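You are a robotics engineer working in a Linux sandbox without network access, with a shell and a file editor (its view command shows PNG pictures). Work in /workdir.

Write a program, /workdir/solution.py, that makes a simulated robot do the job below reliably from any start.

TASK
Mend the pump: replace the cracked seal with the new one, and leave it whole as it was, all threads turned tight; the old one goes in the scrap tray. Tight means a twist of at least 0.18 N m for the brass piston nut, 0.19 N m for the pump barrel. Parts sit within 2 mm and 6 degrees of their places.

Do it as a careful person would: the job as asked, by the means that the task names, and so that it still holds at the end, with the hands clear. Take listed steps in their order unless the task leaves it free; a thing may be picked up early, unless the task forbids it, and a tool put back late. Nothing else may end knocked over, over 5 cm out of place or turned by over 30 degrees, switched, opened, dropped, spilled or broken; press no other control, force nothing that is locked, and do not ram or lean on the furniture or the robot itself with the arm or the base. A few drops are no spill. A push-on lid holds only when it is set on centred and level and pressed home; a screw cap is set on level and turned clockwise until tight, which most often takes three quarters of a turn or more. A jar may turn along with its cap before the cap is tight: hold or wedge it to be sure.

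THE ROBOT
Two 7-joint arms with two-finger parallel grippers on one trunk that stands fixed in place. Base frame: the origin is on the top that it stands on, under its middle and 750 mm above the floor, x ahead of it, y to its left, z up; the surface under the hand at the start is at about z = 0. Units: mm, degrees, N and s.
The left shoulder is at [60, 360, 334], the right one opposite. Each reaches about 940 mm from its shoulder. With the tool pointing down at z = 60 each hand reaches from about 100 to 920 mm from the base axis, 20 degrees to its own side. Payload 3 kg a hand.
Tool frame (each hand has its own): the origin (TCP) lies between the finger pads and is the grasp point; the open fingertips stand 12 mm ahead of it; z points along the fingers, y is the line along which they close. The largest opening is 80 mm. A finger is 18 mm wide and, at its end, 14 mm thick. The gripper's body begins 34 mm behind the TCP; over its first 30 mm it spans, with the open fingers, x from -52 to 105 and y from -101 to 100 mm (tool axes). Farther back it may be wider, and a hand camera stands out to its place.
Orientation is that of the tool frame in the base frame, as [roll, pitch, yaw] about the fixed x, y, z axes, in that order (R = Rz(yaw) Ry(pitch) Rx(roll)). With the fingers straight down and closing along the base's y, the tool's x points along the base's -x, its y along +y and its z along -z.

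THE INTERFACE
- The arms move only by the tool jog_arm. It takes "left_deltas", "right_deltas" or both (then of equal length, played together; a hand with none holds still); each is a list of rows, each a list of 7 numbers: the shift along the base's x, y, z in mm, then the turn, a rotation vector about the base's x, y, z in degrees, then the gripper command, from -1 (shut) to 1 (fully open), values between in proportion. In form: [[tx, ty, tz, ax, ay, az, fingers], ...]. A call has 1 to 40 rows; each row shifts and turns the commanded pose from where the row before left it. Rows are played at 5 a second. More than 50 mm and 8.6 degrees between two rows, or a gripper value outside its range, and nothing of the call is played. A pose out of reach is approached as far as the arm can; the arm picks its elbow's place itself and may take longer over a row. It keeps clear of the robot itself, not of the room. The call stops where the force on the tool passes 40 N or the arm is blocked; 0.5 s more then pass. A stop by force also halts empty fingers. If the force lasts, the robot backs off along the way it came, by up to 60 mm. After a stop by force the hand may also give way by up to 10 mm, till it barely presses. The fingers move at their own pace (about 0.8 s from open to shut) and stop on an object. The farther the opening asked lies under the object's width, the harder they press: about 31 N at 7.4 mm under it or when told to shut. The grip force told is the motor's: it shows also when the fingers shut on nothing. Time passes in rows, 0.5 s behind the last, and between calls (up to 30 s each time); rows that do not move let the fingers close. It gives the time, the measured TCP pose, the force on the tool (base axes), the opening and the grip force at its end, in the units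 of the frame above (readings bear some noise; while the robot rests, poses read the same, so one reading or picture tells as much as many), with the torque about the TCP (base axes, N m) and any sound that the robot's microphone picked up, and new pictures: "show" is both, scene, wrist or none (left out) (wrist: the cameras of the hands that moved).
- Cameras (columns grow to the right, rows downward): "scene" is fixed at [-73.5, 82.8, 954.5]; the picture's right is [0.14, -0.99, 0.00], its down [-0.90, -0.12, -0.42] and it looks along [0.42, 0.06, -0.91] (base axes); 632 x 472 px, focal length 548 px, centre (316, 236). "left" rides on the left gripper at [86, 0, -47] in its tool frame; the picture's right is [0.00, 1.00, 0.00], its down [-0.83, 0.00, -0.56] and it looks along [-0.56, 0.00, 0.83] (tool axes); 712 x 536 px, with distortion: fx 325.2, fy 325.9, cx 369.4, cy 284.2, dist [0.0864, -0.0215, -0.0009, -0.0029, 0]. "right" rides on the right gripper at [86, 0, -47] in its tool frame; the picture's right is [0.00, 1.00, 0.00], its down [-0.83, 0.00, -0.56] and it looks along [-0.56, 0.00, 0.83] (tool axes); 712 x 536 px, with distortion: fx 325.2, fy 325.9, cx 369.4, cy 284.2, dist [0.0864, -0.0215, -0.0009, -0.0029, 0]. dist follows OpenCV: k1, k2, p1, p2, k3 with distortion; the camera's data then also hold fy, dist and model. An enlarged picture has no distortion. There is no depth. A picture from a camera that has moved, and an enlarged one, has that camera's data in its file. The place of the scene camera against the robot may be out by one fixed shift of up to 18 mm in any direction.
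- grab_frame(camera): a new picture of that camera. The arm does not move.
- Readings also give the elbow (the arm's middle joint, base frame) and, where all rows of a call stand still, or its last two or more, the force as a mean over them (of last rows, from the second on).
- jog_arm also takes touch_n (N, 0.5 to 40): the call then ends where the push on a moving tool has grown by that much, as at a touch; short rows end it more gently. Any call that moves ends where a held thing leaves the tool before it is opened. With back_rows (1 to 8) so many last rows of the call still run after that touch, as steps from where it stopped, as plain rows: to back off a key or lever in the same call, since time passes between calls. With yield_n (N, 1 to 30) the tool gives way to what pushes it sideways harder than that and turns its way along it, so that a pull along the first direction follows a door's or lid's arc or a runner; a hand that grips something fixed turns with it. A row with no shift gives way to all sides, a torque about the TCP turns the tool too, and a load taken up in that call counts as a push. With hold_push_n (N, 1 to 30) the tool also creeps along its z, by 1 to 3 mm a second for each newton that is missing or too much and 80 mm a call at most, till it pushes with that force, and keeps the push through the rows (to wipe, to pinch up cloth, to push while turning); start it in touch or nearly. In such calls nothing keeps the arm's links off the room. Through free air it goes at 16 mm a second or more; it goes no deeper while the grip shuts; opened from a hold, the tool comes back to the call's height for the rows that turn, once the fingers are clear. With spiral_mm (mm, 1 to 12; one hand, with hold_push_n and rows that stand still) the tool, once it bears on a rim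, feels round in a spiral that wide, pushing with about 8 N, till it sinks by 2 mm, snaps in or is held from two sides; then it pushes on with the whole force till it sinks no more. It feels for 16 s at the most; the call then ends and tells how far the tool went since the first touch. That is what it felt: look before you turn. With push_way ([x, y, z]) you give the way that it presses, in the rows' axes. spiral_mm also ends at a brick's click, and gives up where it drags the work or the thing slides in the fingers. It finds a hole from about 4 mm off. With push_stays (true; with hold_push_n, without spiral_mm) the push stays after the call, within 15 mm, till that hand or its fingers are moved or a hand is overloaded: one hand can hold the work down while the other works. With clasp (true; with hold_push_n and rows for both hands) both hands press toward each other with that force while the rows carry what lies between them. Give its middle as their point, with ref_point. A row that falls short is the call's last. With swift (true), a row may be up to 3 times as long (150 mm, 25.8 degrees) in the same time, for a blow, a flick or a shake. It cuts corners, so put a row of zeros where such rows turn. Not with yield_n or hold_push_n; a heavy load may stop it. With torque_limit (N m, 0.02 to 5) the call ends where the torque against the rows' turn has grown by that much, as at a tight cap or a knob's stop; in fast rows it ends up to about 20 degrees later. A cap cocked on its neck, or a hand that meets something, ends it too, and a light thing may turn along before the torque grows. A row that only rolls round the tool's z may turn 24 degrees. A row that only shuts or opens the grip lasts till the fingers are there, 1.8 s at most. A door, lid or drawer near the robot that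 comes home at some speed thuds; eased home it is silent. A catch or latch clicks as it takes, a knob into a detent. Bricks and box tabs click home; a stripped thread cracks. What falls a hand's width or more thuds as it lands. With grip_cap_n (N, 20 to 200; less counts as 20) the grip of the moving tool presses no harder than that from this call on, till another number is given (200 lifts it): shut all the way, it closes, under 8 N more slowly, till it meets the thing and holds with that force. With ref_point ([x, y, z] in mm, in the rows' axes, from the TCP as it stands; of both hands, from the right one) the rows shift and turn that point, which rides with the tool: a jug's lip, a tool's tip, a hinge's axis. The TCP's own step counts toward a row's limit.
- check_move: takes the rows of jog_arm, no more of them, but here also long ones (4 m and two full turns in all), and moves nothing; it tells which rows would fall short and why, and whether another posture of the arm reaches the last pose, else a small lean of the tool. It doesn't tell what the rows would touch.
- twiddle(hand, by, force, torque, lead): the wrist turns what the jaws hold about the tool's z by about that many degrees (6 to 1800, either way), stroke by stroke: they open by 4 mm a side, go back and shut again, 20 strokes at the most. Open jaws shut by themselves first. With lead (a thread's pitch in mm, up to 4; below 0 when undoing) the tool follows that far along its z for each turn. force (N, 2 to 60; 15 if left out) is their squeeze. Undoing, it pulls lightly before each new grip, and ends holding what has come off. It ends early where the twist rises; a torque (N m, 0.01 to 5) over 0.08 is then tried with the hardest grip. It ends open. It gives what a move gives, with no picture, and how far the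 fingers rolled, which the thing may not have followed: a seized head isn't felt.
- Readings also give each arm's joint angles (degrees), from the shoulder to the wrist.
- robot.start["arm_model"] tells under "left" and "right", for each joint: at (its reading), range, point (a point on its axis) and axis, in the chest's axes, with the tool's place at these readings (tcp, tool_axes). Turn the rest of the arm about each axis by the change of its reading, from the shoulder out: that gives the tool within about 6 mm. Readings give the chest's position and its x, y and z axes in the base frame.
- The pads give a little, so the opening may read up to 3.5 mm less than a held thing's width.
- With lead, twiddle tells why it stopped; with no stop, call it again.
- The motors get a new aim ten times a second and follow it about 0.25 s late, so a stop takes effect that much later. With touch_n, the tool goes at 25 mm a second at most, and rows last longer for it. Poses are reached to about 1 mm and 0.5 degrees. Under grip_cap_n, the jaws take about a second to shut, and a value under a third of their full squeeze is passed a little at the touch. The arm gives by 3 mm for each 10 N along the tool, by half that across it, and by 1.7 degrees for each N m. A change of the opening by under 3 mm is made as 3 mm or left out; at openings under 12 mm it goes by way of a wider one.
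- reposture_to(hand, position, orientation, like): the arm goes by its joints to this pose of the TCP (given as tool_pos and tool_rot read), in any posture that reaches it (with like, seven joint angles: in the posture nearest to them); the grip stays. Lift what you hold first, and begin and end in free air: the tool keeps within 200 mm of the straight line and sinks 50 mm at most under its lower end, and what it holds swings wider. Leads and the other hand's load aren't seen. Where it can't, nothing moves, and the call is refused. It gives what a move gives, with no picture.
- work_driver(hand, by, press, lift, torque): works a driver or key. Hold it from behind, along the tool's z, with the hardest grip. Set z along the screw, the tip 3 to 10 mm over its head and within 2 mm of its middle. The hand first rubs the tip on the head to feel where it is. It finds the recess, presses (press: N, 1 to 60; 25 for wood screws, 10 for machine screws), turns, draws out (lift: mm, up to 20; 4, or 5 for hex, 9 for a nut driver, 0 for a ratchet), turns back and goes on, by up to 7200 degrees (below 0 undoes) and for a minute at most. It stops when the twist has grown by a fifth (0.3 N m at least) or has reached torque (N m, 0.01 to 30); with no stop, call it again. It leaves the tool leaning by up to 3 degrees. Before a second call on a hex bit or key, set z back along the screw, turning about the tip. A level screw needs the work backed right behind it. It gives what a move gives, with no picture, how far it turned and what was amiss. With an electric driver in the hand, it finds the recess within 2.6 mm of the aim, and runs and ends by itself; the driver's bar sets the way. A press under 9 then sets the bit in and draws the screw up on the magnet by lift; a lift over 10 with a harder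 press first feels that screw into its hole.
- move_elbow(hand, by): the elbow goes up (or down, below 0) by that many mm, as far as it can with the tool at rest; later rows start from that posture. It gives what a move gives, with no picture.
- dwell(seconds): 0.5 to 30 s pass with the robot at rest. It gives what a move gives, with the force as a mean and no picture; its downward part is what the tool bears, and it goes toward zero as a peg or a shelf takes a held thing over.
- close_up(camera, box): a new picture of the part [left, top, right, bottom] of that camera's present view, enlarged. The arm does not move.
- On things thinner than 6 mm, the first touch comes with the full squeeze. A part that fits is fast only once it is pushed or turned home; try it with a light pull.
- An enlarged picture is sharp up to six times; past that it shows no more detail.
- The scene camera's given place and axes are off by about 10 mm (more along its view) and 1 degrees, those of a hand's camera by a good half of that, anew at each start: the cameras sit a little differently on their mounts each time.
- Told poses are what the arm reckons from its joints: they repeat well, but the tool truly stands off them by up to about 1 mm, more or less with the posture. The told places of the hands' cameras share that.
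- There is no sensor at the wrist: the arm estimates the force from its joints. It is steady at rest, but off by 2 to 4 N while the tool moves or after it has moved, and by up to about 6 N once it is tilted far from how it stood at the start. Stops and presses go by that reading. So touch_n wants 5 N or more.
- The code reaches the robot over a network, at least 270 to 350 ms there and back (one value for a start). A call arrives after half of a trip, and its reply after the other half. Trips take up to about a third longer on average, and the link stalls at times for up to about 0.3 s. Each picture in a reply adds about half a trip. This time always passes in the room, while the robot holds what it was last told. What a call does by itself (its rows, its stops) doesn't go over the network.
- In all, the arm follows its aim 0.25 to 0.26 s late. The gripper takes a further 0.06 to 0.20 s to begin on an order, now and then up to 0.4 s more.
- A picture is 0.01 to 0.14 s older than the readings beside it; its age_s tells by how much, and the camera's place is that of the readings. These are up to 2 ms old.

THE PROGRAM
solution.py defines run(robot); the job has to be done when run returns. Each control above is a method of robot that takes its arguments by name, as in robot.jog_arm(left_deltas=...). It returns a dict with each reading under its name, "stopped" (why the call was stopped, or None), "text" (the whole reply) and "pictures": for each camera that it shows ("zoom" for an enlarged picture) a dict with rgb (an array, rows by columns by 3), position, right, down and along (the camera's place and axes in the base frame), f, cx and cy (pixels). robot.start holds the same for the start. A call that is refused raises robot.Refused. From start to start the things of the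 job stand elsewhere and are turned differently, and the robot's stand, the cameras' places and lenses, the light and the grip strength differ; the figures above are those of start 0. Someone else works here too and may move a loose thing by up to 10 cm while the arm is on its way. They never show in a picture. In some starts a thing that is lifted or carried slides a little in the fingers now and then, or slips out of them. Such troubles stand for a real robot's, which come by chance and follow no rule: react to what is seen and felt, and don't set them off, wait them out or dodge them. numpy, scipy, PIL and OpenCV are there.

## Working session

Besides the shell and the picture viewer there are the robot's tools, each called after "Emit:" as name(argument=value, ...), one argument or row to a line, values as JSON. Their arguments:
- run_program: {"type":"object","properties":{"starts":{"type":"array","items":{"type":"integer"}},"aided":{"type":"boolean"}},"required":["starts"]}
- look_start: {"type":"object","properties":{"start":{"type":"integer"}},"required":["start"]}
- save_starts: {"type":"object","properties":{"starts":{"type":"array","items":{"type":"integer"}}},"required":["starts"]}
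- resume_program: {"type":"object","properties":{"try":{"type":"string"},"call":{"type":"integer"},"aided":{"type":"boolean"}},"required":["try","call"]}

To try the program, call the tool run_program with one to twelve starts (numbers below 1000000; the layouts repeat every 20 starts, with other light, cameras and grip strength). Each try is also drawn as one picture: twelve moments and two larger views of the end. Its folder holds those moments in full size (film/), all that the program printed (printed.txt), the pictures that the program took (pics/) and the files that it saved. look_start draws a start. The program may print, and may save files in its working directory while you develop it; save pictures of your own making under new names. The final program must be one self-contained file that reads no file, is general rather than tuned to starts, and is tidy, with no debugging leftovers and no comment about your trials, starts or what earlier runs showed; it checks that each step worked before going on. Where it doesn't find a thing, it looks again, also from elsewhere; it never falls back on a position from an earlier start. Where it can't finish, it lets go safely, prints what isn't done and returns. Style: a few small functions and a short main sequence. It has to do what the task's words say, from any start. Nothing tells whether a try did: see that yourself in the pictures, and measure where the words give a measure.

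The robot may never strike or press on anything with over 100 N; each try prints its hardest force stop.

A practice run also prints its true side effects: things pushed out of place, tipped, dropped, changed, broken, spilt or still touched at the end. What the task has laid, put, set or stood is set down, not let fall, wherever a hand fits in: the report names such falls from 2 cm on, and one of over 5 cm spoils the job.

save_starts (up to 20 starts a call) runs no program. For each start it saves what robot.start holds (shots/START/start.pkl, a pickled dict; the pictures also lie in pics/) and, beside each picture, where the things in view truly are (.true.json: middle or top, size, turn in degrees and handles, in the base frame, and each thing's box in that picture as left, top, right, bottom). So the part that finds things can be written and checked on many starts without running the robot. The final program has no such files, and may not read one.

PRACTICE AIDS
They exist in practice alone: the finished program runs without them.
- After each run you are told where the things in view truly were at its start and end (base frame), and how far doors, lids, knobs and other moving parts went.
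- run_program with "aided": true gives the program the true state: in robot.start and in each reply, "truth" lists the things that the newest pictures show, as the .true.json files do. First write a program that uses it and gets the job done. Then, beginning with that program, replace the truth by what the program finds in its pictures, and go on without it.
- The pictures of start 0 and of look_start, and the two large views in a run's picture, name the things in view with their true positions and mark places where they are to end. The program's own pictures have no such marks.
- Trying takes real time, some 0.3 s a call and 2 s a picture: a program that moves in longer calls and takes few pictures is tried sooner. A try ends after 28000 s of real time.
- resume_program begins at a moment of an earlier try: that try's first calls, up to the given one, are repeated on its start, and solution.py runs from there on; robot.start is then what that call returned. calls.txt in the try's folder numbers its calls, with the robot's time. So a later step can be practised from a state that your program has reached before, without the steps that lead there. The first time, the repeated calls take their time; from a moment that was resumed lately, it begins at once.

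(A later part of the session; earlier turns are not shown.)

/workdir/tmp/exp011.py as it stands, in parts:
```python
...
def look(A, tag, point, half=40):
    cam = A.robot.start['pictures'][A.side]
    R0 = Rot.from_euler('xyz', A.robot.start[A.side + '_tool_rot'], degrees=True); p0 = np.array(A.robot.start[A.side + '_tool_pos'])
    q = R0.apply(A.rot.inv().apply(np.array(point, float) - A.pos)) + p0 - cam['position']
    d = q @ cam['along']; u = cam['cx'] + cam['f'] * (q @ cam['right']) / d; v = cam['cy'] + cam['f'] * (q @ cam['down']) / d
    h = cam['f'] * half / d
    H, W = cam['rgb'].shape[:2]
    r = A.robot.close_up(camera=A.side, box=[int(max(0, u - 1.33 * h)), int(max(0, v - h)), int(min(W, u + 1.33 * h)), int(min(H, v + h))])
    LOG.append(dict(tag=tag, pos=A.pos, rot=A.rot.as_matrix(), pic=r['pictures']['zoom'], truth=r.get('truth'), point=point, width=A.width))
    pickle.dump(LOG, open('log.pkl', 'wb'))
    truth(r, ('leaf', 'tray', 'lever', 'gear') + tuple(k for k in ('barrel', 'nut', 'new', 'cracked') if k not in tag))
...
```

Emit:
run_program(
  starts=[1,18],
  aided=true,
)

```text
start 1: the program ran to its end; ended at 383 s after 155 calls; force stops 1, the hardest at 40 N; side effects: none; picture: runs/012_start1/film.png
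truly, at the start (base frame, mm): new seal middle [257.0, 28.0, 7.0], turned -112.0 degrees; pump barrel middle [355.0, 110.0, 84.0], turned -90.0 degrees; scrap tray top [380.0, -99.0, 4.0], turned -96.0 degrees; pump leaflet middle [563.0, 35.0, 133.0], turned -90.0 degrees; scrap tray middle [380.0, -99.0, 13.0], turned -96.0 degrees
truly, at the end (base frame, mm): new seal middle [257.0, 28.0, 7.0], turned -112.0 degrees; pump barrel middle [355.0, 110.0, 84.0], turned 137.0 degrees; pump leaflet middle [563.0, 35.0, 133.0], turned -90.0 degrees; scrap tray middle [380.0, -99.0, 13.0], turned -96.0 degrees
=141.4 yaw=118 Tz=-0.12 Fz=-2.3 w=18.7 g=0 None stops so far: 1, the hardest at 40 N | fingers rolled: 400.0 | strokes: 4
undone t=277 z=142.5 yaw=-117 Tz=0.01 Fz=3.7 w=10.7 g=27 None stops so far: 1, the hardest at 40 N
slow limit t=286 z=141.1 yaw=-17 Tz=-0.07 Fz=0.8 w=10.7 g=27  stops so far: 1, the hardest at 40 N
  rest t=287 z=141.1 yaw=-17 Tz=-0.09 Fz=0.9 w=10.7 g=27 None stops so far: 1, the hardest at 40 N
slow limit t=302 z=141.1 yaw=-17 Tz=-0.15 Fz=0.1 w=10.7 g=27  stops so far: 1, the hardest at 40 N
  rest t=304 z=141.1 yaw=-17 Tz=-0.13 Fz=-2.3 w=10.7 g=27 None stops so far: 1, the hardest at 40 N
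slow limit t=317 z=143.5 yaw=-17 Tz=-0.12 Fz=3.5 w=6.5 g=27  stops so far: 1, the hardest at 40 N
  rest t=319 z=143.5 yaw=-17 Tz=-0.13 Fz=3.4 w=6.5 g=27 None stops so far: 1, the hardest at 40 N
slow limit t=331 z=142.8 yaw=-17 Tz=-0.05 Fz=2.3 w=6.3 g=27  stops so far: 1, the hardest at 40 N
  rest t=333 z=142.8 yaw=-17 Tz=-0.08 Fz=2.3 w=6.3 g=27 None stops so far: 1, the hardest at 40 N
regripped t=340 z=141.8 yaw=-117 Tz=-0.04 Fz=-0.6 w=11.5 g=27 None stops so far: 1, the hardest at 40 N
  step t=343 z=141.7 yaw=-125 Tz=0.08 Fz=-0.5 w=11.8 g=27 None stops so far: 1, the hardest at 40 N
  step t=345 z=141.5 yaw=-133 Tz=-0.14 Fz=-2.2 w=12.0 g=27 None stops so far: 1, the hardest at 40 N
  step t=348 z=141.6 yaw=-141 Tz=0.01 Fz=-0.5 w=11.8 g=27 None stops so far: 1, the hardest at 40 N
  step t=351 z=141.5 yaw=-149 Tz=-0.19 Fz=-0.3 w=11.5 g=27 None stops so far: 1, the hardest at 40 N
  step t=353 z=141.4 yaw=-157 Tz=-0.24 Fz=1.1 w=10.7 g=27 None stops so far: 1, the hardest at 40 N
  step t=357 z=143.1 yaw=-165 Tz=-0.22 Fz=3.0 w=6.3 g=27 None stops so far: 1, the hardest at 40 N
  step t=359 z=143.1 yaw=-173 Tz=0.06 Fz=-0.2 w=6.3 g=27 None stops so far: 1, the hardest at 40 N
  step t=363 z=143.0 yaw=179 Tz=-0.12 Fz=2.8 w=6.3 g=27 None stops so far: 1, the hardest at 40 N
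  step t=366 z=143.0 yaw=171 Tz=-0.04 Fz=3.2 w=6.5 g=27 None stops so far: 1, the hardest at 40 N
  step t=368 z=142.9 yaw=163 Tz=-0.16 Fz=1.5 w=6.3 g=27 None stops so far: 1, the hardest at 40 N
  step t=371 z=142.9 yaw=155 Tz=-0.01 Fz=4.0 w=6.3 g=28 None stops so far: 1, the hardest at 40 N
  step t=374 z=142.8 yaw=147 Tz=-0.13 Fz=4.6 w=6.5 g=27 None stops so far: 1, the hardest at 40 N
  step t=376 z=142.7 yaw=139 Tz=-0.16 Fz=2.4 w=6.3 g=27 None stops so far: 1, the hardest at 40 N
  step t=379 z=142.6 yaw=131 Tz=-0.08 Fz=1.9 w=6.3 g=27 None stops so far: 1, the hardest at 40 N

start 18: the program ran to its end; ended at 337 s after 152 calls; force stops 0; side effects: none; picture: runs/012_start18/film.png
truly, at the start (base frame, mm): new seal middle [221.0, -55.0, 7.0], turned 178.0 degrees; pump barrel middle [355.0, 110.0, 84.0], turned -90.0 degrees; scrap tray top [397.0, -99.0, 4.0], turned -93.0 degrees; pump leaflet middle [610.0, 49.0, 133.0], turned -81.0 degrees; scrap tray middle [397.0, -99.0, 13.0], turned -93.0 degrees
truly, at the end (base frame, mm): new seal middle [221.0, -55.0, 7.0], turned 178.0 degrees; brass piston nut middle [355.0, 110.0, 103.0], turned -83.0 degrees; pump barrel middle [200.0, 130.0, 54.0], turned -51.0 degrees; cracked seal middle [356.0, 110.0, 94.0], turned -85.0 degrees; scrap tray top [397.0, -99.0, 4.0], turned -93.0 degrees; pump leaflet middle [610.0, 49.0, 133.0], turned -81.0 degrees; scrap tray middle [397.0, -99.0, 13.0], turned -93.0 degrees
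the amount asked; the commanded pose is now the measured one
  rest t=279 z=113.6 yaw=-3 Tz=-0.01 Fz=1.2 w=23.5 g=43 (-75.0, 90.0) 
   >> right joints allow a turn about the tool's z of: [300.0, -100.0] | stopped in row 6 (right hand): the torque grew by the amount asked; the commanded pose is now the measured one
slow limit t=286 z=113.6 yaw=-153 Tz=-0.07 Fz=1.0 w=23.5 g=44  stopped in row 6 (right hand): the torque grew by the amount asked; the commanded pose is now the measured one
  rest t=288 z=113.6 yaw=-153 Tz=0.01 Fz=0.9 w=23.5 g=42 (-80.0, 90.0) 
   >> right joints allow a turn about the tool's z of: [300.0, -100.0] | stopped in row 2 (right hand): the torque grew by the amount asked; the commanded pose is now the measured one
slow limit t=290 z=113.6 yaw=-154 Tz=0.06 Fz=2.5 w=23.5 g=43  stopped in row 2 (right hand): the torque grew by the amount asked; the commanded pose is now the measured one
  rest t=291 z=113.6 yaw=-154 Tz=0.15 Fz=2.0 w=23.5 g=43 (-80.0, 90.0) 
   >> right joints allow a turn about the tool's z of: [300.0, -100.0] | stopped in row 2 (right hand): the torque grew by the amount asked; the commanded pose is now the measured one
slow limit t=293 z=113.6 yaw=-154 Tz=0.00 Fz=1.4 w=23.5 g=43  stopped in row 2 (right hand): the torque grew by the amount asked; the commanded pose is now the measured one
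  rest t=294 z=113.6 yaw=-154 Tz=-0.25 Fz=0.7 w=23.5 g=42 (-82.0, 90.0) 
regripped t=299 z=113.9 yaw=-117 Tz=0.01 Fz=2.9 w=23.5 g=43 (-82.0, 90.0) 
  step t=301 z=113.8 yaw=-124 Tz=0.29 Fz=1.7 w=23.8 g=43 (-82.0, 90.0) 
  step t=304 z=113.8 yaw=-132 Tz=0.20 Fz=1.8 w=24.2 g=43 (-83.0, 90.0) 
  step t=306 z=113.6 yaw=-140 Tz=0.22 Fz=3.1 w=24.2 g=43 (-83.0, 90.0) 
  step t=309 z=113.6 yaw=-149 Tz=-0.09 Fz=1.2 w=23.8 g=43 (-83.0, 90.0) 
  step t=311 z=113.6 yaw=-156 Tz=0.37 Fz=2.0 w=23.5 g=43 (-83.0, 90.0) 
  step t=314 z=113.5 yaw=-164 Tz=0.35 Fz=1.9 w=24.0 g=44 (-83.0, 90.0) 
  step t=316 z=113.5 yaw=-173 Tz=0.11 Fz=3.6 w=24.5 g=43 (-83.0, 90.0) 
  step t=319 z=113.3 yaw=179 Tz=-0.12 Fz=3.6 w=24.0 g=43 (-83.0, 90.0) 
  step t=321 z=113.2 yaw=171 Tz=-0.21 Fz=1.7 w=23.5 g=43 (-83.0, 90.0) 
  step t=324 z=113.2 yaw=164 Tz=0.69 Fz=1.0 w=23.8 g=43 (-83.0, 90.0) 
  step t=326 z=113.2 yaw=156 Tz=0.02 Fz=1.3 w=24.2 g=43 (-83.0, 90.0) 
  step t=329 z=113.5 yaw=147 Tz=0.17 Fz=3.0 w=24.2 g=43 (-83.0, 90.0) 
  step t=332 z=113.5 yaw=139 Tz=0.09 Fz=2.2 w=24.0 g=43 (-83.0, 90.0) 
  step t=334 z=113.6 yaw=132 Tz=0.31 Fz=4.3 w=23.5 g=43 (-83.0, 90.0)
```

```bash
cd /workdir; grep -v '>>' runs/012_start1/printed.txt | cut -c1-330 | head -50; echo; grep -v '>>' runs/012_start18/printed.txt | cut -c1-330 | head -50
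```

```text
gripped t=13 z=118.6 yaw=-17 Tz=-0.04 Fz=2.0 w=50.6 g=27 (-90.0, 30.0) 
rest rows [np.float64(-0.03), np.float64(-0.03), np.float64(-0.03), np.float64(-0.02), np.float64(0.0)]
dwell [np.float64(0.0), np.float64(0.01), np.float64(0.01), np.float64(0.03)]
undone t=38 z=119.6 yaw=-117 Tz=-0.22 Fz=-1.0 w=50.0 g=25 (164.0, 31.0) 
twiddle t=68 z=117.8 yaw=83 Tz=-0.05 Fz=-0.2 w=64.5 g=0 (-83.0, 30.0) fingers rolled: 234.0 | strokes: 4 | stopped: the twist at the wrist rose to the torque asked for
undone t=75 z=119.0 yaw=-117 Tz=0.07 Fz=1.3 w=51.0 g=27 (177.0, 31.0) 
slow limit t=85 z=116.7 yaw=-17 Tz=0.21 Fz=2.0 w=51.0 g=27  
  rest t=88 z=116.8 yaw=-17 Tz=0.19 Fz=-0.9 w=51.0 g=27 (-83.0, 30.0) 
slow limit t=95 z=119.6 yaw=-118 Tz=-0.33 Fz=-0.2 w=50.0 g=27  stopped in row 2 (right hand): the torque grew by the amount asked; the commanded pose is now the measured one
  rest t=97 z=119.6 yaw=-118 Tz=-0.35 Fz=-0.8 w=50.0 g=27 (-85.0, 30.0) 
slow limit t=98 z=119.7 yaw=-120 Tz=-0.23 Fz=0.9 w=50.0 g=27  stopped in row 2 (right hand): the torque grew by the amount asked; the commanded pose is now the measured one
  rest t=100 z=119.7 yaw=-120 Tz=-0.27 Fz=0.9 w=50.0 g=27 (-87.0, 30.0) 
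slow limit t=102 z=119.7 yaw=-122 Tz=-0.19 Fz=-1.8 w=50.0 g=27  stopped in row 2 (right hand): the torque grew by the amount asked; the commanded pose is now the measured one
  rest t=103 z=119.7 yaw=-122 Tz=-0.22 Fz=-1.6 w=50.0 g=26 (-88.0, 30.0) 
regripped t=108 z=119.4 yaw=-117 Tz=-0.17 Fz=-1.3 w=50.4 g=27 (-88.0, 30.0) 
  step t=111 z=119.4 yaw=-124 Tz=0.69 Fz=-1.5 w=50.0 g=26 (-90.0, 30.0) 
  step t=114 z=119.4 yaw=-132 Tz=0.43 Fz=-1.5 w=50.6 g=27 (-90.0, 30.0) 
  step t=116 z=119.3 yaw=-140 Tz=0.12 Fz=-1.8 w=50.6 g=26 (-90.0, 30.0) 
  step t=119 z=119.3 yaw=-148 Tz=0.56 Fz=-0.4 w=50.0 g=25 (-90.0, 30.0) 
  step t=122 z=119.2 yaw=-156 Tz=0.51 Fz=-0.7 w=50.8 g=27 (-90.0, 30.0) 
  step t=124 z=119.4 yaw=-165 Tz=-0.04 Fz=1.2 w=50.4 g=26 (-90.0, 30.0) 
  step t=127 z=119.3 yaw=-172 Tz=0.61 Fz=0.8 w=50.2 g=26 (-90.0, 30.0) 
  step t=130 z=119.3 yaw=180 Tz=0.19 Fz=1.4 w=50.8 g=28 (-90.0, 30.0) 
  step t=132 z=119.2 yaw=171 Tz=0.02 Fz=1.8 w=50.2 g=26 (-90.0, 30.0) 
  step t=136 z=119.3 yaw=164 Tz=0.50 Fz=1.1 w=50.4 g=27 (-90.0, 30.0) 
  step t=138 z=119.3 yaw=156 Tz=0.12 Fz=1.0 w=50.8 g=27 (-90.0, 30.0) 
  step t=141 z=119.7 yaw=147 Tz=0.05 Fz=-0.7 w=50.0 g=25 (-90.0, 30.0) 
  step t=143 z=120.0 yaw=140 Tz=0.47 Fz=-0.3 w=50.6 g=27 (-90.0, 30.0) 
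  step t=147 z=120.0 yaw=132 Tz=0.23 Fz=0.5 w=50.6 g=27 (-90.0, 30.0) 
free after 5
gripped t=212 z=143.1 yaw=-18 Tz=0.00 Fz=0.5 w=11.8 g=27 None stops so far: 1, the hardest at 40 N
rest rows [np.float64(0.02), np.float64(0.04), np.float64(0.05), np.float64(0.05), np.float64(0.04)]
dwell [np.float64(0.06), np.float64(0.04), np.float64(0.04), np.float64(0.05)]
undone t=238 z=143.9 yaw=-117 Tz=0.00 Fz=-0.3 w=10.7 g=28 None stops so far: 1, the hardest at 40 N
twiddle t=269 z=141.4 yaw=118 Tz=-0.12 Fz=-2.3 w=18.7 g=0 None stops so far: 1, the hardest at 40 N | fingers rolled: 400.0 | strokes: 4
undone t=277 z=142.5 yaw=-117 Tz=0.01 Fz=3.7 w=10.7 g=27 None stops so far: 1, the hardest at 40 N
slow limit t=286 z=141.1 yaw=-17 Tz=-0.07 Fz=0.8 w=10.7 g=27  stops so far: 1, the hardest at 40 N
  rest t=287 z=141.1 yaw=-17 Tz=-0.09 Fz=0.9 w=10.7 g=27 None stops so far: 1, the hardest at 40 N
slow limit t=302 z=141.1 yaw=-17 Tz=-0.15 Fz=0.1 w=10.7 g=27  stops so far: 1, the hardest at 40 N
  rest t=304 z=141.1 yaw=-17 Tz=-0.13 Fz=-2.3 w=10.7 g=27 None stops so far: 1, the hardest at 40 N
slow limit t=317 z=143.5 yaw=-17 Tz=-0.12 Fz=3.5 w=6.5 g=27  stops so far: 1, the hardest at 40 N
  rest t=319 z=143.5 yaw=-17 Tz=-0.13 Fz=3.4 w=6.5 g=27 None stops so far: 1, the hardest at 40 N
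slow limit t=331 z=142.8 yaw=-17 Tz=-0.05 Fz=2.3 w=6.3 g=27  stops so far: 1, the hardest at 40 N
  rest t=333 z=142.8 yaw=-17 Tz=-0.08 Fz=2.3 w=6.3 g=27 None stops so far: 1, the hardest at 40 N
regripped t=340 z=141.8 yaw=-117 Tz=-0.04 Fz=-0.6 w=11.5 g=27 None stops so far: 1, the hardest at 40 N
  step t=343 z=141.7 yaw=-125 Tz=0.08 Fz=-0.5 w=11.8 g=27 None stops so far: 1, the hardest at 40 N
  step t=345 z=141.5 yaw=-133 Tz=-0.14 Fz=-2.2 w=12.0 g=27 None stops so far: 1, the hardest at 40 N
  step t=348 z=141.6 yaw=-141 Tz=0.01 Fz=-0.5 w=11.8 g=27 None stops so far: 1, the hardest at 40 N
  step t=351 z=141.5 yaw=-149 Tz=-0.19 Fz=-0.3 w=11.5 g=27 None stops so far: 1, the hardest at 40 N
  step t=353 z=141.4 yaw=-157 Tz=-0.24 Fz=1.1 w=10.7 g=27 None stops so far: 1, the hardest at 40 N

gripped t=13 z=117.9 yaw=-17 Tz=0.15 Fz=1.8 w=50.9 g=43 (-90.0, 30.0) 
rest rows [np.float64(0.18), np.float64(0.18), np.float64(0.18), np.float64(0.2), np.float64(0.21)]
dwell [np.float64(0.21), np.float64(0.21), np.float64(0.23), np.float64(0.25)]
undone t=38 z=118.8 yaw=-117 Tz=-0.11 Fz=2.2 w=50.9 g=43 (170.0, 31.0) 
twiddle t=68 z=117.4 yaw=80 Tz=0.03 Fz=0.8 w=64.8 g=0 (-85.0, 30.0) fingers rolled: 234.0 | strokes: 4 | stopped: the twist at the wrist rose to the torque asked for
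undone t=75 z=118.4 yaw=-117 Tz=-0.15 Fz=4.6 w=50.9 g=43 (176.0, 31.0) 
slow limit t=80 z=117.1 yaw=-148 Tz=-0.04 Fz=0.5 w=50.9 g=43  stopped in row 5 (right hand): the torque grew by the amount asked; the commanded pose is now the measured one
  rest t=81 z=117.1 yaw=-148 Tz=-0.05 Fz=0.7 w=50.9 g=43 (145.0, 31.0) 
slow limit t=86 z=116.7 yaw=101 Tz=-0.07 Fz=1.5 w=50.9 g=43  stopped in row 13 (right hand): the torque grew by the amount asked; the commanded pose is now the measured one
  rest t=87 z=116.7 yaw=101 Tz=-0.10 Fz=1.8 w=50.9 g=43 (35.0, 31.0) 
slow limit t=91 z=116.5 yaw=29 Tz=0.24 Fz=1.1 w=50.9 g=43  stopped in row 8 (right hand): the torque grew by the amount asked; the commanded pose is now the measured one
  rest t=92 z=116.5 yaw=29 Tz=0.22 Fz=1.1 w=50.9 g=43 (-38.0, 30.0) 
slow limit t=95 z=116.3 yaw=-17 Tz=0.33 Fz=0.3 w=50.9 g=43  
  rest t=96 z=116.3 yaw=-17 Tz=0.27 Fz=-0.2 w=50.9 g=43 (-83.0, 30.0) 
regripped t=104 z=116.3 yaw=-117 Tz=-0.10 Fz=0.4 w=50.2 g=43 (-83.0, 30.0) 
  step t=106 z=116.4 yaw=-124 Tz=0.64 Fz=0.8 w=49.9 g=43 (-90.0, 30.0) 
  step t=109 z=116.7 yaw=-131 Tz=1.25 Fz=1.1 w=50.9 g=43 (-90.0, 30.0) 
  step t=111 z=117.0 yaw=-140 Tz=0.83 Fz=2.2 w=50.9 g=43 (-90.0, 30.0) 
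  step t=114 z=117.2 yaw=-147 Tz=1.16 Fz=4.5 w=50.2 g=43 (-90.0, 30.0) 
  step t=116 z=117.4 yaw=-155 Tz=0.91 Fz=4.8 w=50.9 g=43 (-90.0, 30.0) 
  step t=119 z=117.6 yaw=-164 Tz=0.66 Fz=5.8 w=50.6 g=43 (-90.0, 30.0) 
  step t=121 z=117.8 yaw=-170 Tz=1.66 Fz=5.9 w=50.2 g=43 (-90.0, 30.0) 
  step t=124 z=118.0 yaw=-179 Tz=1.01 Fz=3.1 w=50.9 g=43 (-90.0, 30.0) 
  step t=126 z=118.4 yaw=172 Tz=0.47 Fz=6.0 w=50.4 g=43 (-90.0, 30.0) 
  step t=129 z=118.0 yaw=165 Tz=0.80 Fz=6.0 w=50.6 g=43 (-90.0, 30.0) 
  step t=131 z=118.0 yaw=156 Tz=0.82 Fz=5.8 w=50.9 g=43 (-90.0, 30.0) 
  step t=134 z=118.2 yaw=148 Tz=0.21 Fz=5.7 w=50.2 g=43 (-90.0, 30.0) 
  step t=136 z=118.4 yaw=141 Tz=1.23 Fz=4.8 w=50.6 g=43 (-90.0, 30.0) 
  step t=138 z=118.6 yaw=132 Tz=0.78 Fz=6.6 w=50.9 g=43 (-90.0, 30.0) 
free after 5
gripped t=202 z=114.5 yaw=-17 Tz=-0.15 Fz=3.0 w=23.5 g=43 (-90.0, 90.0) 
rest rows [np.float64(-0.22), np.float64(-0.23), np.float64(-0.01), np.float64(-0.14), np.float64(-0.2)]
dwell [np.float64(-0.04), np.float64(-0.11), np.float64(-0.11), np.float64(-0.1)]
undone t=226 z=115.2 yaw=-117 Tz=0.02 Fz=0.2 w=23.5 g=43 (171.0, 91.0) 
twiddle t=262 z=113.5 yaw=-21 Tz=-0.11 Fz=0.8 w=38.6 g=0 (-76.0, 90.0) fingers rolled: 400.0 | strokes: 5
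undone t=268 z=114.2 yaw=-117 Tz=0.05 Fz=0.8 w=23.5 g=43 (171.0, 91.0) 
slow limit t=277 z=113.6 yaw=-4 Tz=-0.20 Fz=1.5 w=23.5 g=42  stopped in row 27 (right hand): the torque grew by the amount asked; the commanded pose is now the measured one
  rest t=279 z=113.6 yaw=-3 Tz=-0.01 Fz=1.2 w=23.5 g=43 (-75.0, 90.0) 
slow limit t=286 z=113.6 yaw=-153 Tz=-0.07 Fz=1.0 w=23.5 g=44  stopped in row 6 (right hand): the torque grew by the amount asked; the commanded pose is now the measured one
  rest t=288 z=113.6 yaw=-153 Tz=0.01 Fz=0.9 w=23.5 g=42 (-80.0, 90.0) 
slow limit t=290 z=113.6 yaw=-154 Tz=0.06 Fz=2.5 w=23.5 g=43  stopped in row 2 (right hand): the torque grew by the amount asked; the commanded pose is now the measured one
  rest t=291 z=113.6 yaw=-154 Tz=0.15 Fz=2.0 w=23.5 g=43 (-80.0, 90.0) 
slow limit t=293 z=113.6 yaw=-154 Tz=0.00 Fz=1.4 w=23.5 g=43  stopped in row 2 (right hand): the torque grew by the amount asked; the commanded pose is now the measured one
  rest t=294 z=113.6 yaw=-154 Tz=-0.25 Fz=0.7 w=23.5 g=42 (-82.0, 90.0) 
regripped t=299 z=113.9 yaw=-117 Tz=0.01 Fz=2.9 w=23.5 g=43 (-82.0, 90.0) 
  step t=301 z=113.8 yaw=-124 Tz=0.29 Fz=1.7 w=23.8 g=43 (-82.0, 90.0) 
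  step t=304 z=113.8 yaw=-132 Tz=0.20 Fz=1.8 w=24.2 g=43 (-83.0, 90.0) 
  step t=306 z=113.6 yaw=-140 Tz=0.22 Fz=3.1 w=24.2 g=43 (-83.0, 90.0) 
  step t=309 z=113.6 yaw=-149 Tz=-0.09 Fz=1.2 w=23.8 g=43 (-83.0, 90.0) 
  step t=311 z=113.6 yaw=-156 Tz=0.37 Fz=2.0 w=23.5 g=43 (-83.0, 90.0) 
```

```bash
cd /workdir; grep -n -B3 -A8 'free after' runs/012_start1/printed.txt | cut -c1-330; sed -n 55,100p runs/012_start1/calls.txt | cut -c1-220
```

```text
30-  step t=141 z=119.7 yaw=147 Tz=0.05 Fz=-0.7 w=50.0 g=25 (-90.0, 30.0) 
31-  step t=143 z=120.0 yaw=140 Tz=0.47 Fz=-0.3 w=50.6 g=27 (-90.0, 30.0) 
32-  step t=147 z=120.0 yaw=132 Tz=0.23 Fz=0.5 w=50.6 g=27 (-90.0, 30.0) 
33:free after 5
34-   >> right joints allow a turn about the tool's z of: [300.0, -60.0] | stopped in row 6 (right hand): the held thing left the tool; the commanded pose is now the measured one
35-   >> right joints allow a turn about the tool's z of: [60.0, -300.0] | stops so far: 1, the hardest at 40 N | stopped in row 3 (right hand): the force on the tool passed its limit at 40 N (the readings are from after the stop); the commanded pose is now the measured one
36-gripped t=212 z=143.1 yaw=-18 Tz=0.00 Fz=0.5 w=11.8 g=27 None stops so far: 1, the hardest at 40 N
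37-rest rows [np.float64(0.02), np.float64(0.04), np.float64(0.05), np.float64(0.05), np.float64(0.04)]
38-dwell [np.float64(0.06), np.float64(0.04), np.float64(0.04), np.float64(0.05)]
39-undone t=238 z=143.9 yaw=-117 Tz=0.00 Fz=-0.3 w=10.7 g=28 None stops so far: 1, the hardest at 40 N
40-twiddle t=269 z=141.4 yaw=118 Tz=-0.12 Fz=-2.3 w=18.7 g=0 None stops so far: 1, the hardest at 40 N | fingers rolled: 400.0 | strokes: 4
41-undone t=277 z=142.5 yaw=-117 Tz=0.01 Fz=3.7 w=10.7 g=27 None stops so far: 1, the hardest at 40 N
55 129.5 s jog_arm
56 130.0 s close_up
57 132.2 s jog_arm
58 132.6 s close_up
59 135.6 s jog_arm
60 135.9 s close_up
61 138.1 s jog_arm
62 138.5 s close_up
63 140.8 s jog_arm
64 141.2 s close_up
65 143.4 s jog_arm
66 143.8 s close_up
67 146.7 s jog_arm
68 147.1 s close_up
69 154.0 s jog_arm
70 155.0 s jog_arm
71 162.3 s jog_arm
72 163.3 s jog_arm
73 171.0 s jog_arm
74 172.1 s jog_arm
75 179.1 s jog_arm
76 180.2 s jog_arm
77 187.4 s jog_arm
78 188.5 s jog_arm
79 190.4 s jog_arm
80 195.7 s jog_arm
81 197.2 s jog_arm
82 199.8 s jog_arm
83 201.7 s jog_arm
84 203.0 s jog_arm
85 204.4 s jog_arm
86 206.9 s jog_arm
87 208.2 s jog_arm
88 210.8 s jog_arm
89 212.4 s jog_arm
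90 212.8 s close_up
91 214.9 s jog_arm
92 216.7 s jog_arm
93 218.6 s jog_arm
94 220.4 s jog_arm
95 222.3 s jog_arm
96 225.2 s dwell
97 228.1 s dwell
98 230.9 s dwell
99 233.8 s dwell
100 237.8 s jog_arm
```

View /workdir/runs/012_start1/film.png

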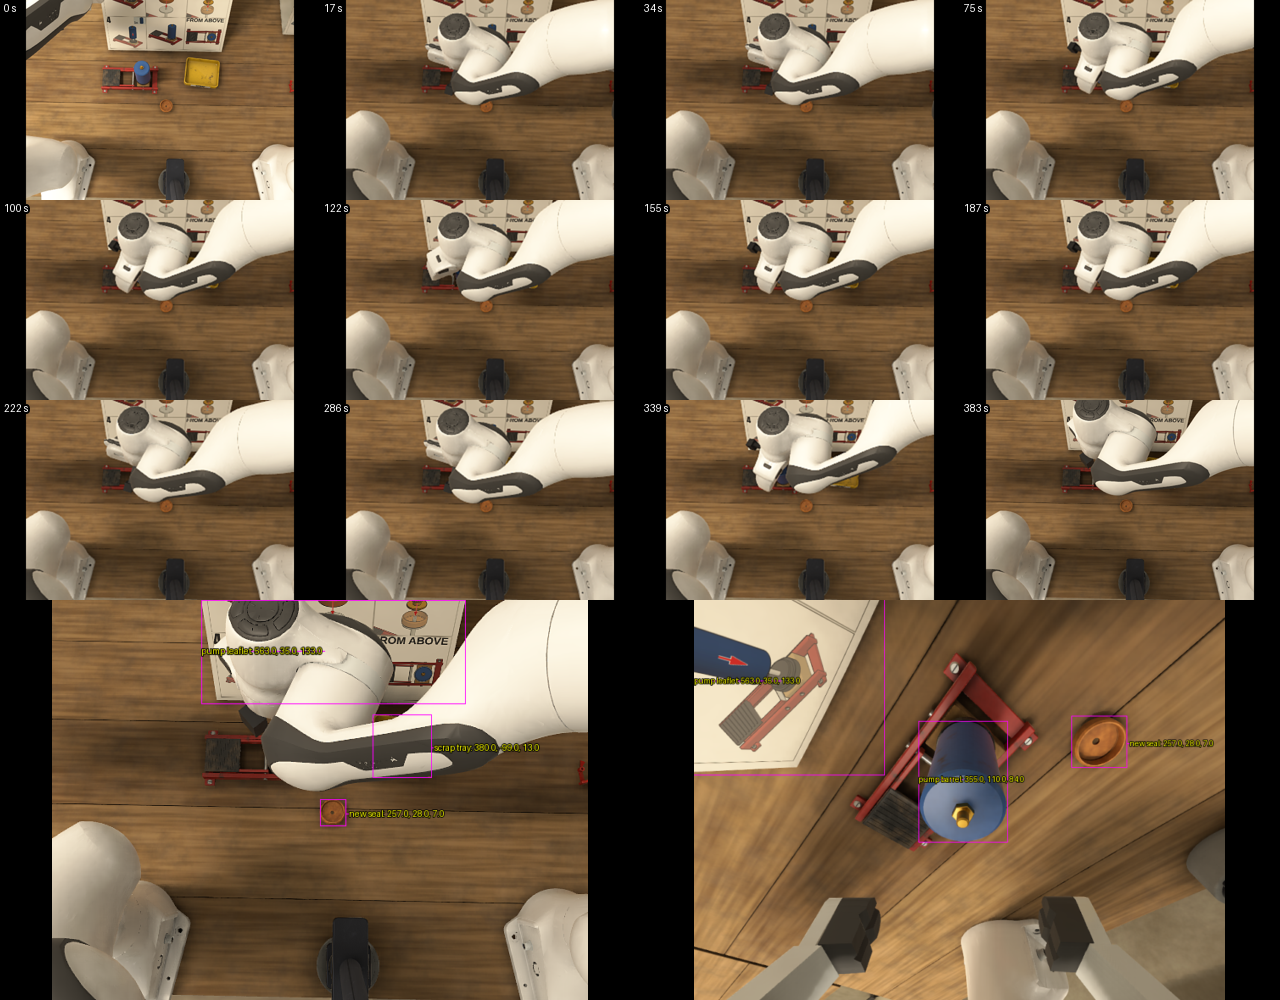

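```bash
cd /workdir; cat > tmp/sv.py <<'EOF'
import pickle, glob, cv2, numpy as np
ims=[]
for f in sorted(glob.glob('runs/0*/survey.pkl'), key=lambda s:int(s.split('start')[1].split('/')[0])):
    r=pickle.load(open(f,'rb'))
    n=f.split('start')[1].split('/')[0]
    for c in ('left','right'):
        im=cv2.resize(r['pictures'][c]['rgb'][:,:,::-1].copy(),(400,301),interpolation=cv2.INTER_AREA)
        cv2.putText(im,n+c,(5,16),0,0.6,(0,255,0),2); ims.append(im)
print({k:(v if k!='rgb' else v.shape) for k,v in r['pictures']['left'].items()})
print(r['truth'][0]); print(r.keys())
ims=ims[:24]
cv2.imwrite('tmp/m1.png',np.vstack([np.hstack(ims[i:i+4]) for i in range(0,24,4)]))
EOF
python3 tmp/sv.py
```

```text
{'position': array([290.3, 286.6, 446.1]), 'right': array([ 1.    , -0.0043, -0.0011]), 'down': array([-0.003 , -0.8249,  0.5653]), 'along': array([-0.0033, -0.5653, -0.8249]), 'f': 325.2, 'cx': 369.4, 'cy': 284.2, 'fy': 325.9, 'dist': array([ 0.0864, -0.0215, -0.0009, -0.0029,  0.    ]), 'model': 'radial', 'age_s': 0.04, 'rgb': (536, 712, 3)}
{'name': 'new seal', 'centre': [128.0, -25.0, 7.0], 'size': [45.0, 45.0, 14.0], 'yaw': 102.0, 'tilt': 0, 'foot_top_z': [0.0, 14.0]}
dict_keys(['stopped', 'text', 'clock', 'left_tool_pos', 'left_tool_rot', 'left_contact_force', 'left_torque', 'left_width', 'left_finger_force', 'left_joint angles', 'left_elbow', 'right_tool_pos', 'right_tool_rot', 'right_contact_force', 'right_torque', 'right_width', 'right_finger_force', 'right_joint angles', 'right_elbow', "left joints allow a turn about the tool's z of", "right joints allow a turn about the tool's z of", 'chest position', 'chest axes', 'truth', 'pictures'])
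```

View /workdir/tmp/m1.png

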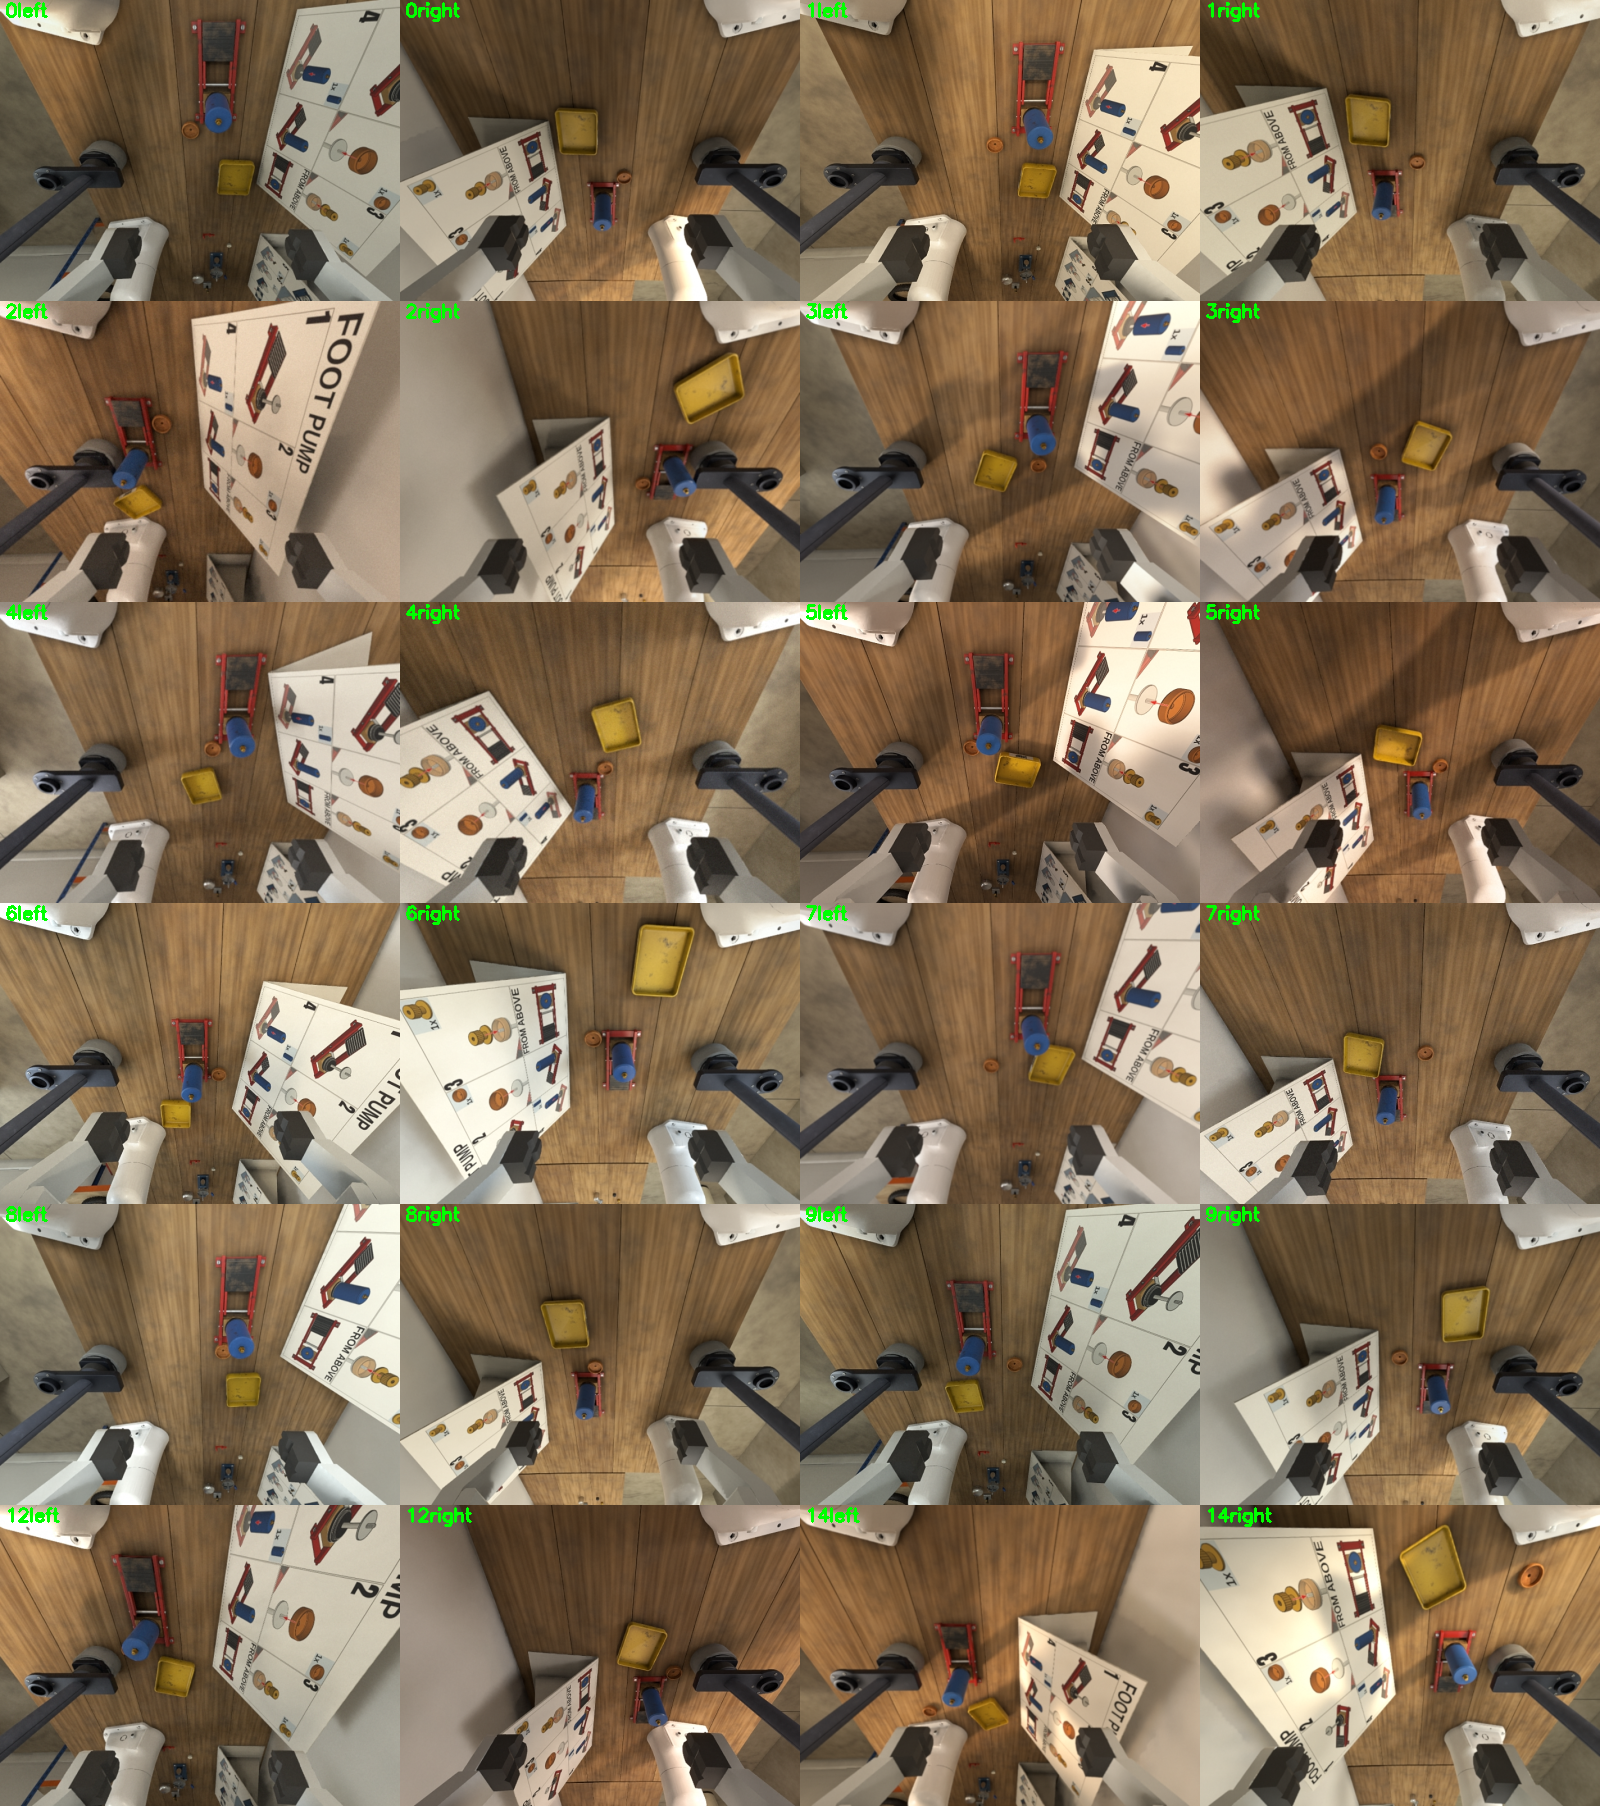

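```bash
cd /workdir; cat > tmp/col.py <<'EOF'
import pickle, glob, cv2, numpy as np
np.set_printoptions(suppress=True, precision=2, linewidth=200)
def proj(p, X):
    q=np.asarray(X,float)-p['position']; d=q@p['along']; x=q@p['right']/d; y=q@p['down']/d
    k1,k2,p1,p2,k3=p['dist']; r2=x*x+y*y; s=1+k1*r2+k2*r2*r2
    return np.stack([p['cx']+p['f']*(x*s+2*p1*x*y+p2*(r2+2*x*x)), p['cy']+p['fy']*(y*s+p1*(r2+2*y*y)+2*p2*x*y)],-1)
tiles=[]
for f in sorted(glob.glob('runs/0*/survey.pkl'), key=lambda s:int(s.split('start')[1].split('/')[0])):
    r=pickle.load(open(f,'rb')); n=f.split('start')[1].split('/')[0]
    T={t['name']:t.get('centre',t.get('top')) for t in r['truth']}
    for c in ('left','right'):
        p=r['pictures'][c]
        X,Y=np.meshgrid(np.arange(-60,560,2.),np.arange(330,-330,-2.))
        uv=proj(p,np.stack([X,Y,0*X],-1)).astype(np.float32)
        top=cv2.remap(p['rgb'],uv[...,0],uv[...,1],cv2.INTER_LINEAR)
        L=np.log(cv2.GaussianBlur(top,(0,0),1).astype(float)+4)
        ch=np.stack([L[...,0]-L[...,1],L[...,1]-L[...,2]],-1)
        ok=(X>60)&(X<400)&(abs(Y)<280)&(ch[...,1]>0.25)
        wood=np.median(ch[ok],0); sd=np.percentile(ch[ok],[10,90],axis=0)-wood
        L=np.log(cv2.GaussianBlur(p['rgb'],(0,0),1.5).astype(float)+4)
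        c2=np.stack([L[...,0]-L[...,1],L[...,1]-L[...,2]],-1)
        def at(X):
            u,v=proj(p,X).round().astype(int); return np.median(c2[v-4:v+5,u-4:u+5].reshape(-1,2),0)-wood
        print(n,c,'wood',wood,sd.T.ravel(),'seal',at(T['new seal']),'tray',at(T['scrap tray']),'barrel',at(T['pump barrel']))
        d=ch-wood
        vis=np.clip(np.stack([128+0*X,128+d[...,1]*200,128+d[...,0]*400],-1),0,255).astype(np.uint8)
        tiles.append(np.hstack([top[:,:,::-1],vis]))
cv2.imwrite('tmp/m1.png',np.vstack([np.hstack(tiles[i:i+3]) for i in range(0,15,3)]))
EOF
python3 tmp/col.py
```

```text
0 left wood [0.23 0.41] [-0.02  0.02 -0.04  0.06] seal [0.21 0.25] tray [-0.01  0.93] barrel [-0.72 -0.84]
0 right wood [0.27 0.42] [-0.02  0.02 -0.03  0.05] seal [0.16 0.06] tray [-0.04  0.38] barrel [-0.55 -0.76]
1 left wood [0.31 0.49] [-0.02  0.02 -0.04  0.04] seal [0.22 0.28] tray [-0.02  0.99] barrel [-0.7  -0.84]
1 right wood [0.28 0.46] [-0.02  0.02 -0.03  0.04] seal [0.15 0.07] tray [-0.04  0.45] barrel [-0.56 -0.79]
2 left wood [0.35 0.46] [-0.02  0.04 -0.04  0.11] seal [0.2  0.17] tray [-0.05  0.82] barrel [-0.66 -0.83]
2 right wood [0.3  0.43] [-0.02  0.03 -0.03  0.05] seal [0.2  0.18] tray [-0.07  0.42] barrel [-0.54 -0.75]
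3 left wood [0.29 0.41] [-0.02  0.03 -0.04  0.25] seal [0.29 0.37] tray [-0.02  1.04] barrel [-0.64 -0.84]
3 right wood [0.31 0.42] [-0.02  0.04 -0.04  0.17] seal [0.24 0.23] tray [-0.07  0.33] barrel [-0.72 -0.83]
4 left wood [0.26 0.38] [-0.02  0.03 -0.03  0.24] seal [0.24 0.25] tray [-0.03  0.9 ] barrel [-0.57 -0.79]
4 right wood [0.26 0.39] [-0.02  0.03 -0.04  0.15] seal [0.22 0.17] tray [-0.05  0.56] barrel [-0.67 -0.85]
5 left wood [0.34 0.44] [-0.02  0.03 -0.04  0.16] seal [0.23 0.24] tray [-0.02  1.21] barrel [-0.65 -0.82]
5 right wood [0.36 0.46] [-0.02  0.03 -0.04  0.18] seal [0.24 0.25] tray [-0.04  0.71] barrel [-0.71 -0.84]
6 left wood [0.24 0.39] [-0.03  0.03 -0.04  0.07] seal [0.23 0.3 ] tray [-0.01  1.01] barrel [-0.63 -0.8 ]
6 right wood [0.23 0.37] [-0.04  0.03 -0.04  0.06] seal [0.21 0.2 ] tray [-0.06  0.4 ] barrel [-0.59 -0.8 ]
7 left wood [0.28 0.38] [-0.02  0.02 -0.03  0.03] seal [0.22 0.25] tray [-0.03  0.88] barrel [-0.67 -0.81]
7 right wood [0.26 0.38] [-0.02  0.02 -0.03  0.03] seal [0.19 0.13] tray [-0.04  0.6 ] barrel [-0.56 -0.75]
8 left wood [0.21 0.35] [-0.01  0.02 -0.03  0.03] seal [0.23 0.26] tray [-0.    0.92] barrel [-0.63 -0.8 ]
8 right wood [0.25 0.41] [-0.02  0.02 -0.03  0.03] seal [0.18 0.12] tray [-0.05  0.31] barrel [-0.55 -0.75]
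9 left wood [0.22 0.4 ] [-0.02  0.02 -0.04  0.34] seal [0.23 0.26] tray [-0.03  0.77] barrel [-0.7  -0.84]
9 right wood [0.24 0.39] [-0.02  0.02 -0.03  0.16] seal [0.19 0.12] tray [-0.07  0.35] barrel [-0.58 -0.78]
12 left wood [0.25 0.41] [-0.02  0.03 -0.04  0.55] seal [-0.53 -0.73] tray [-0.02  0.82] barrel [-0.59 -0.8 ]
12 right wood [0.32 0.42] [-0.03  0.04 -0.04  0.25] seal [0.22 0.27] tray [-0.07  0.25] barrel [-0.52 -0.78]
14 left wood [0.35 0.49] [-0.02  0.05 -0.05  0.17] seal [0.21 0.22] tray [-0.02  1.06] barrel [-0.68 -0.84]
14 right wood [0.27 0.44] [-0.03  0.04 -0.04  0.16] seal [0.24 0.21] tray [-0.05  0.43] barrel [-0.68 -0.79]
16 left wood [0.27 0.36] [-0.02  0.03 -0.04  0.63] seal [-0.64 -0.8 ] tray [-0.02  0.77] barrel [-0.68 -0.82]
16 right wood [0.25 0.35] [-0.02  0.03 -0.04  0.32] seal [0.2  0.17] tray [-0.04  0.5 ] barrel [-0.63 -0.79]
```

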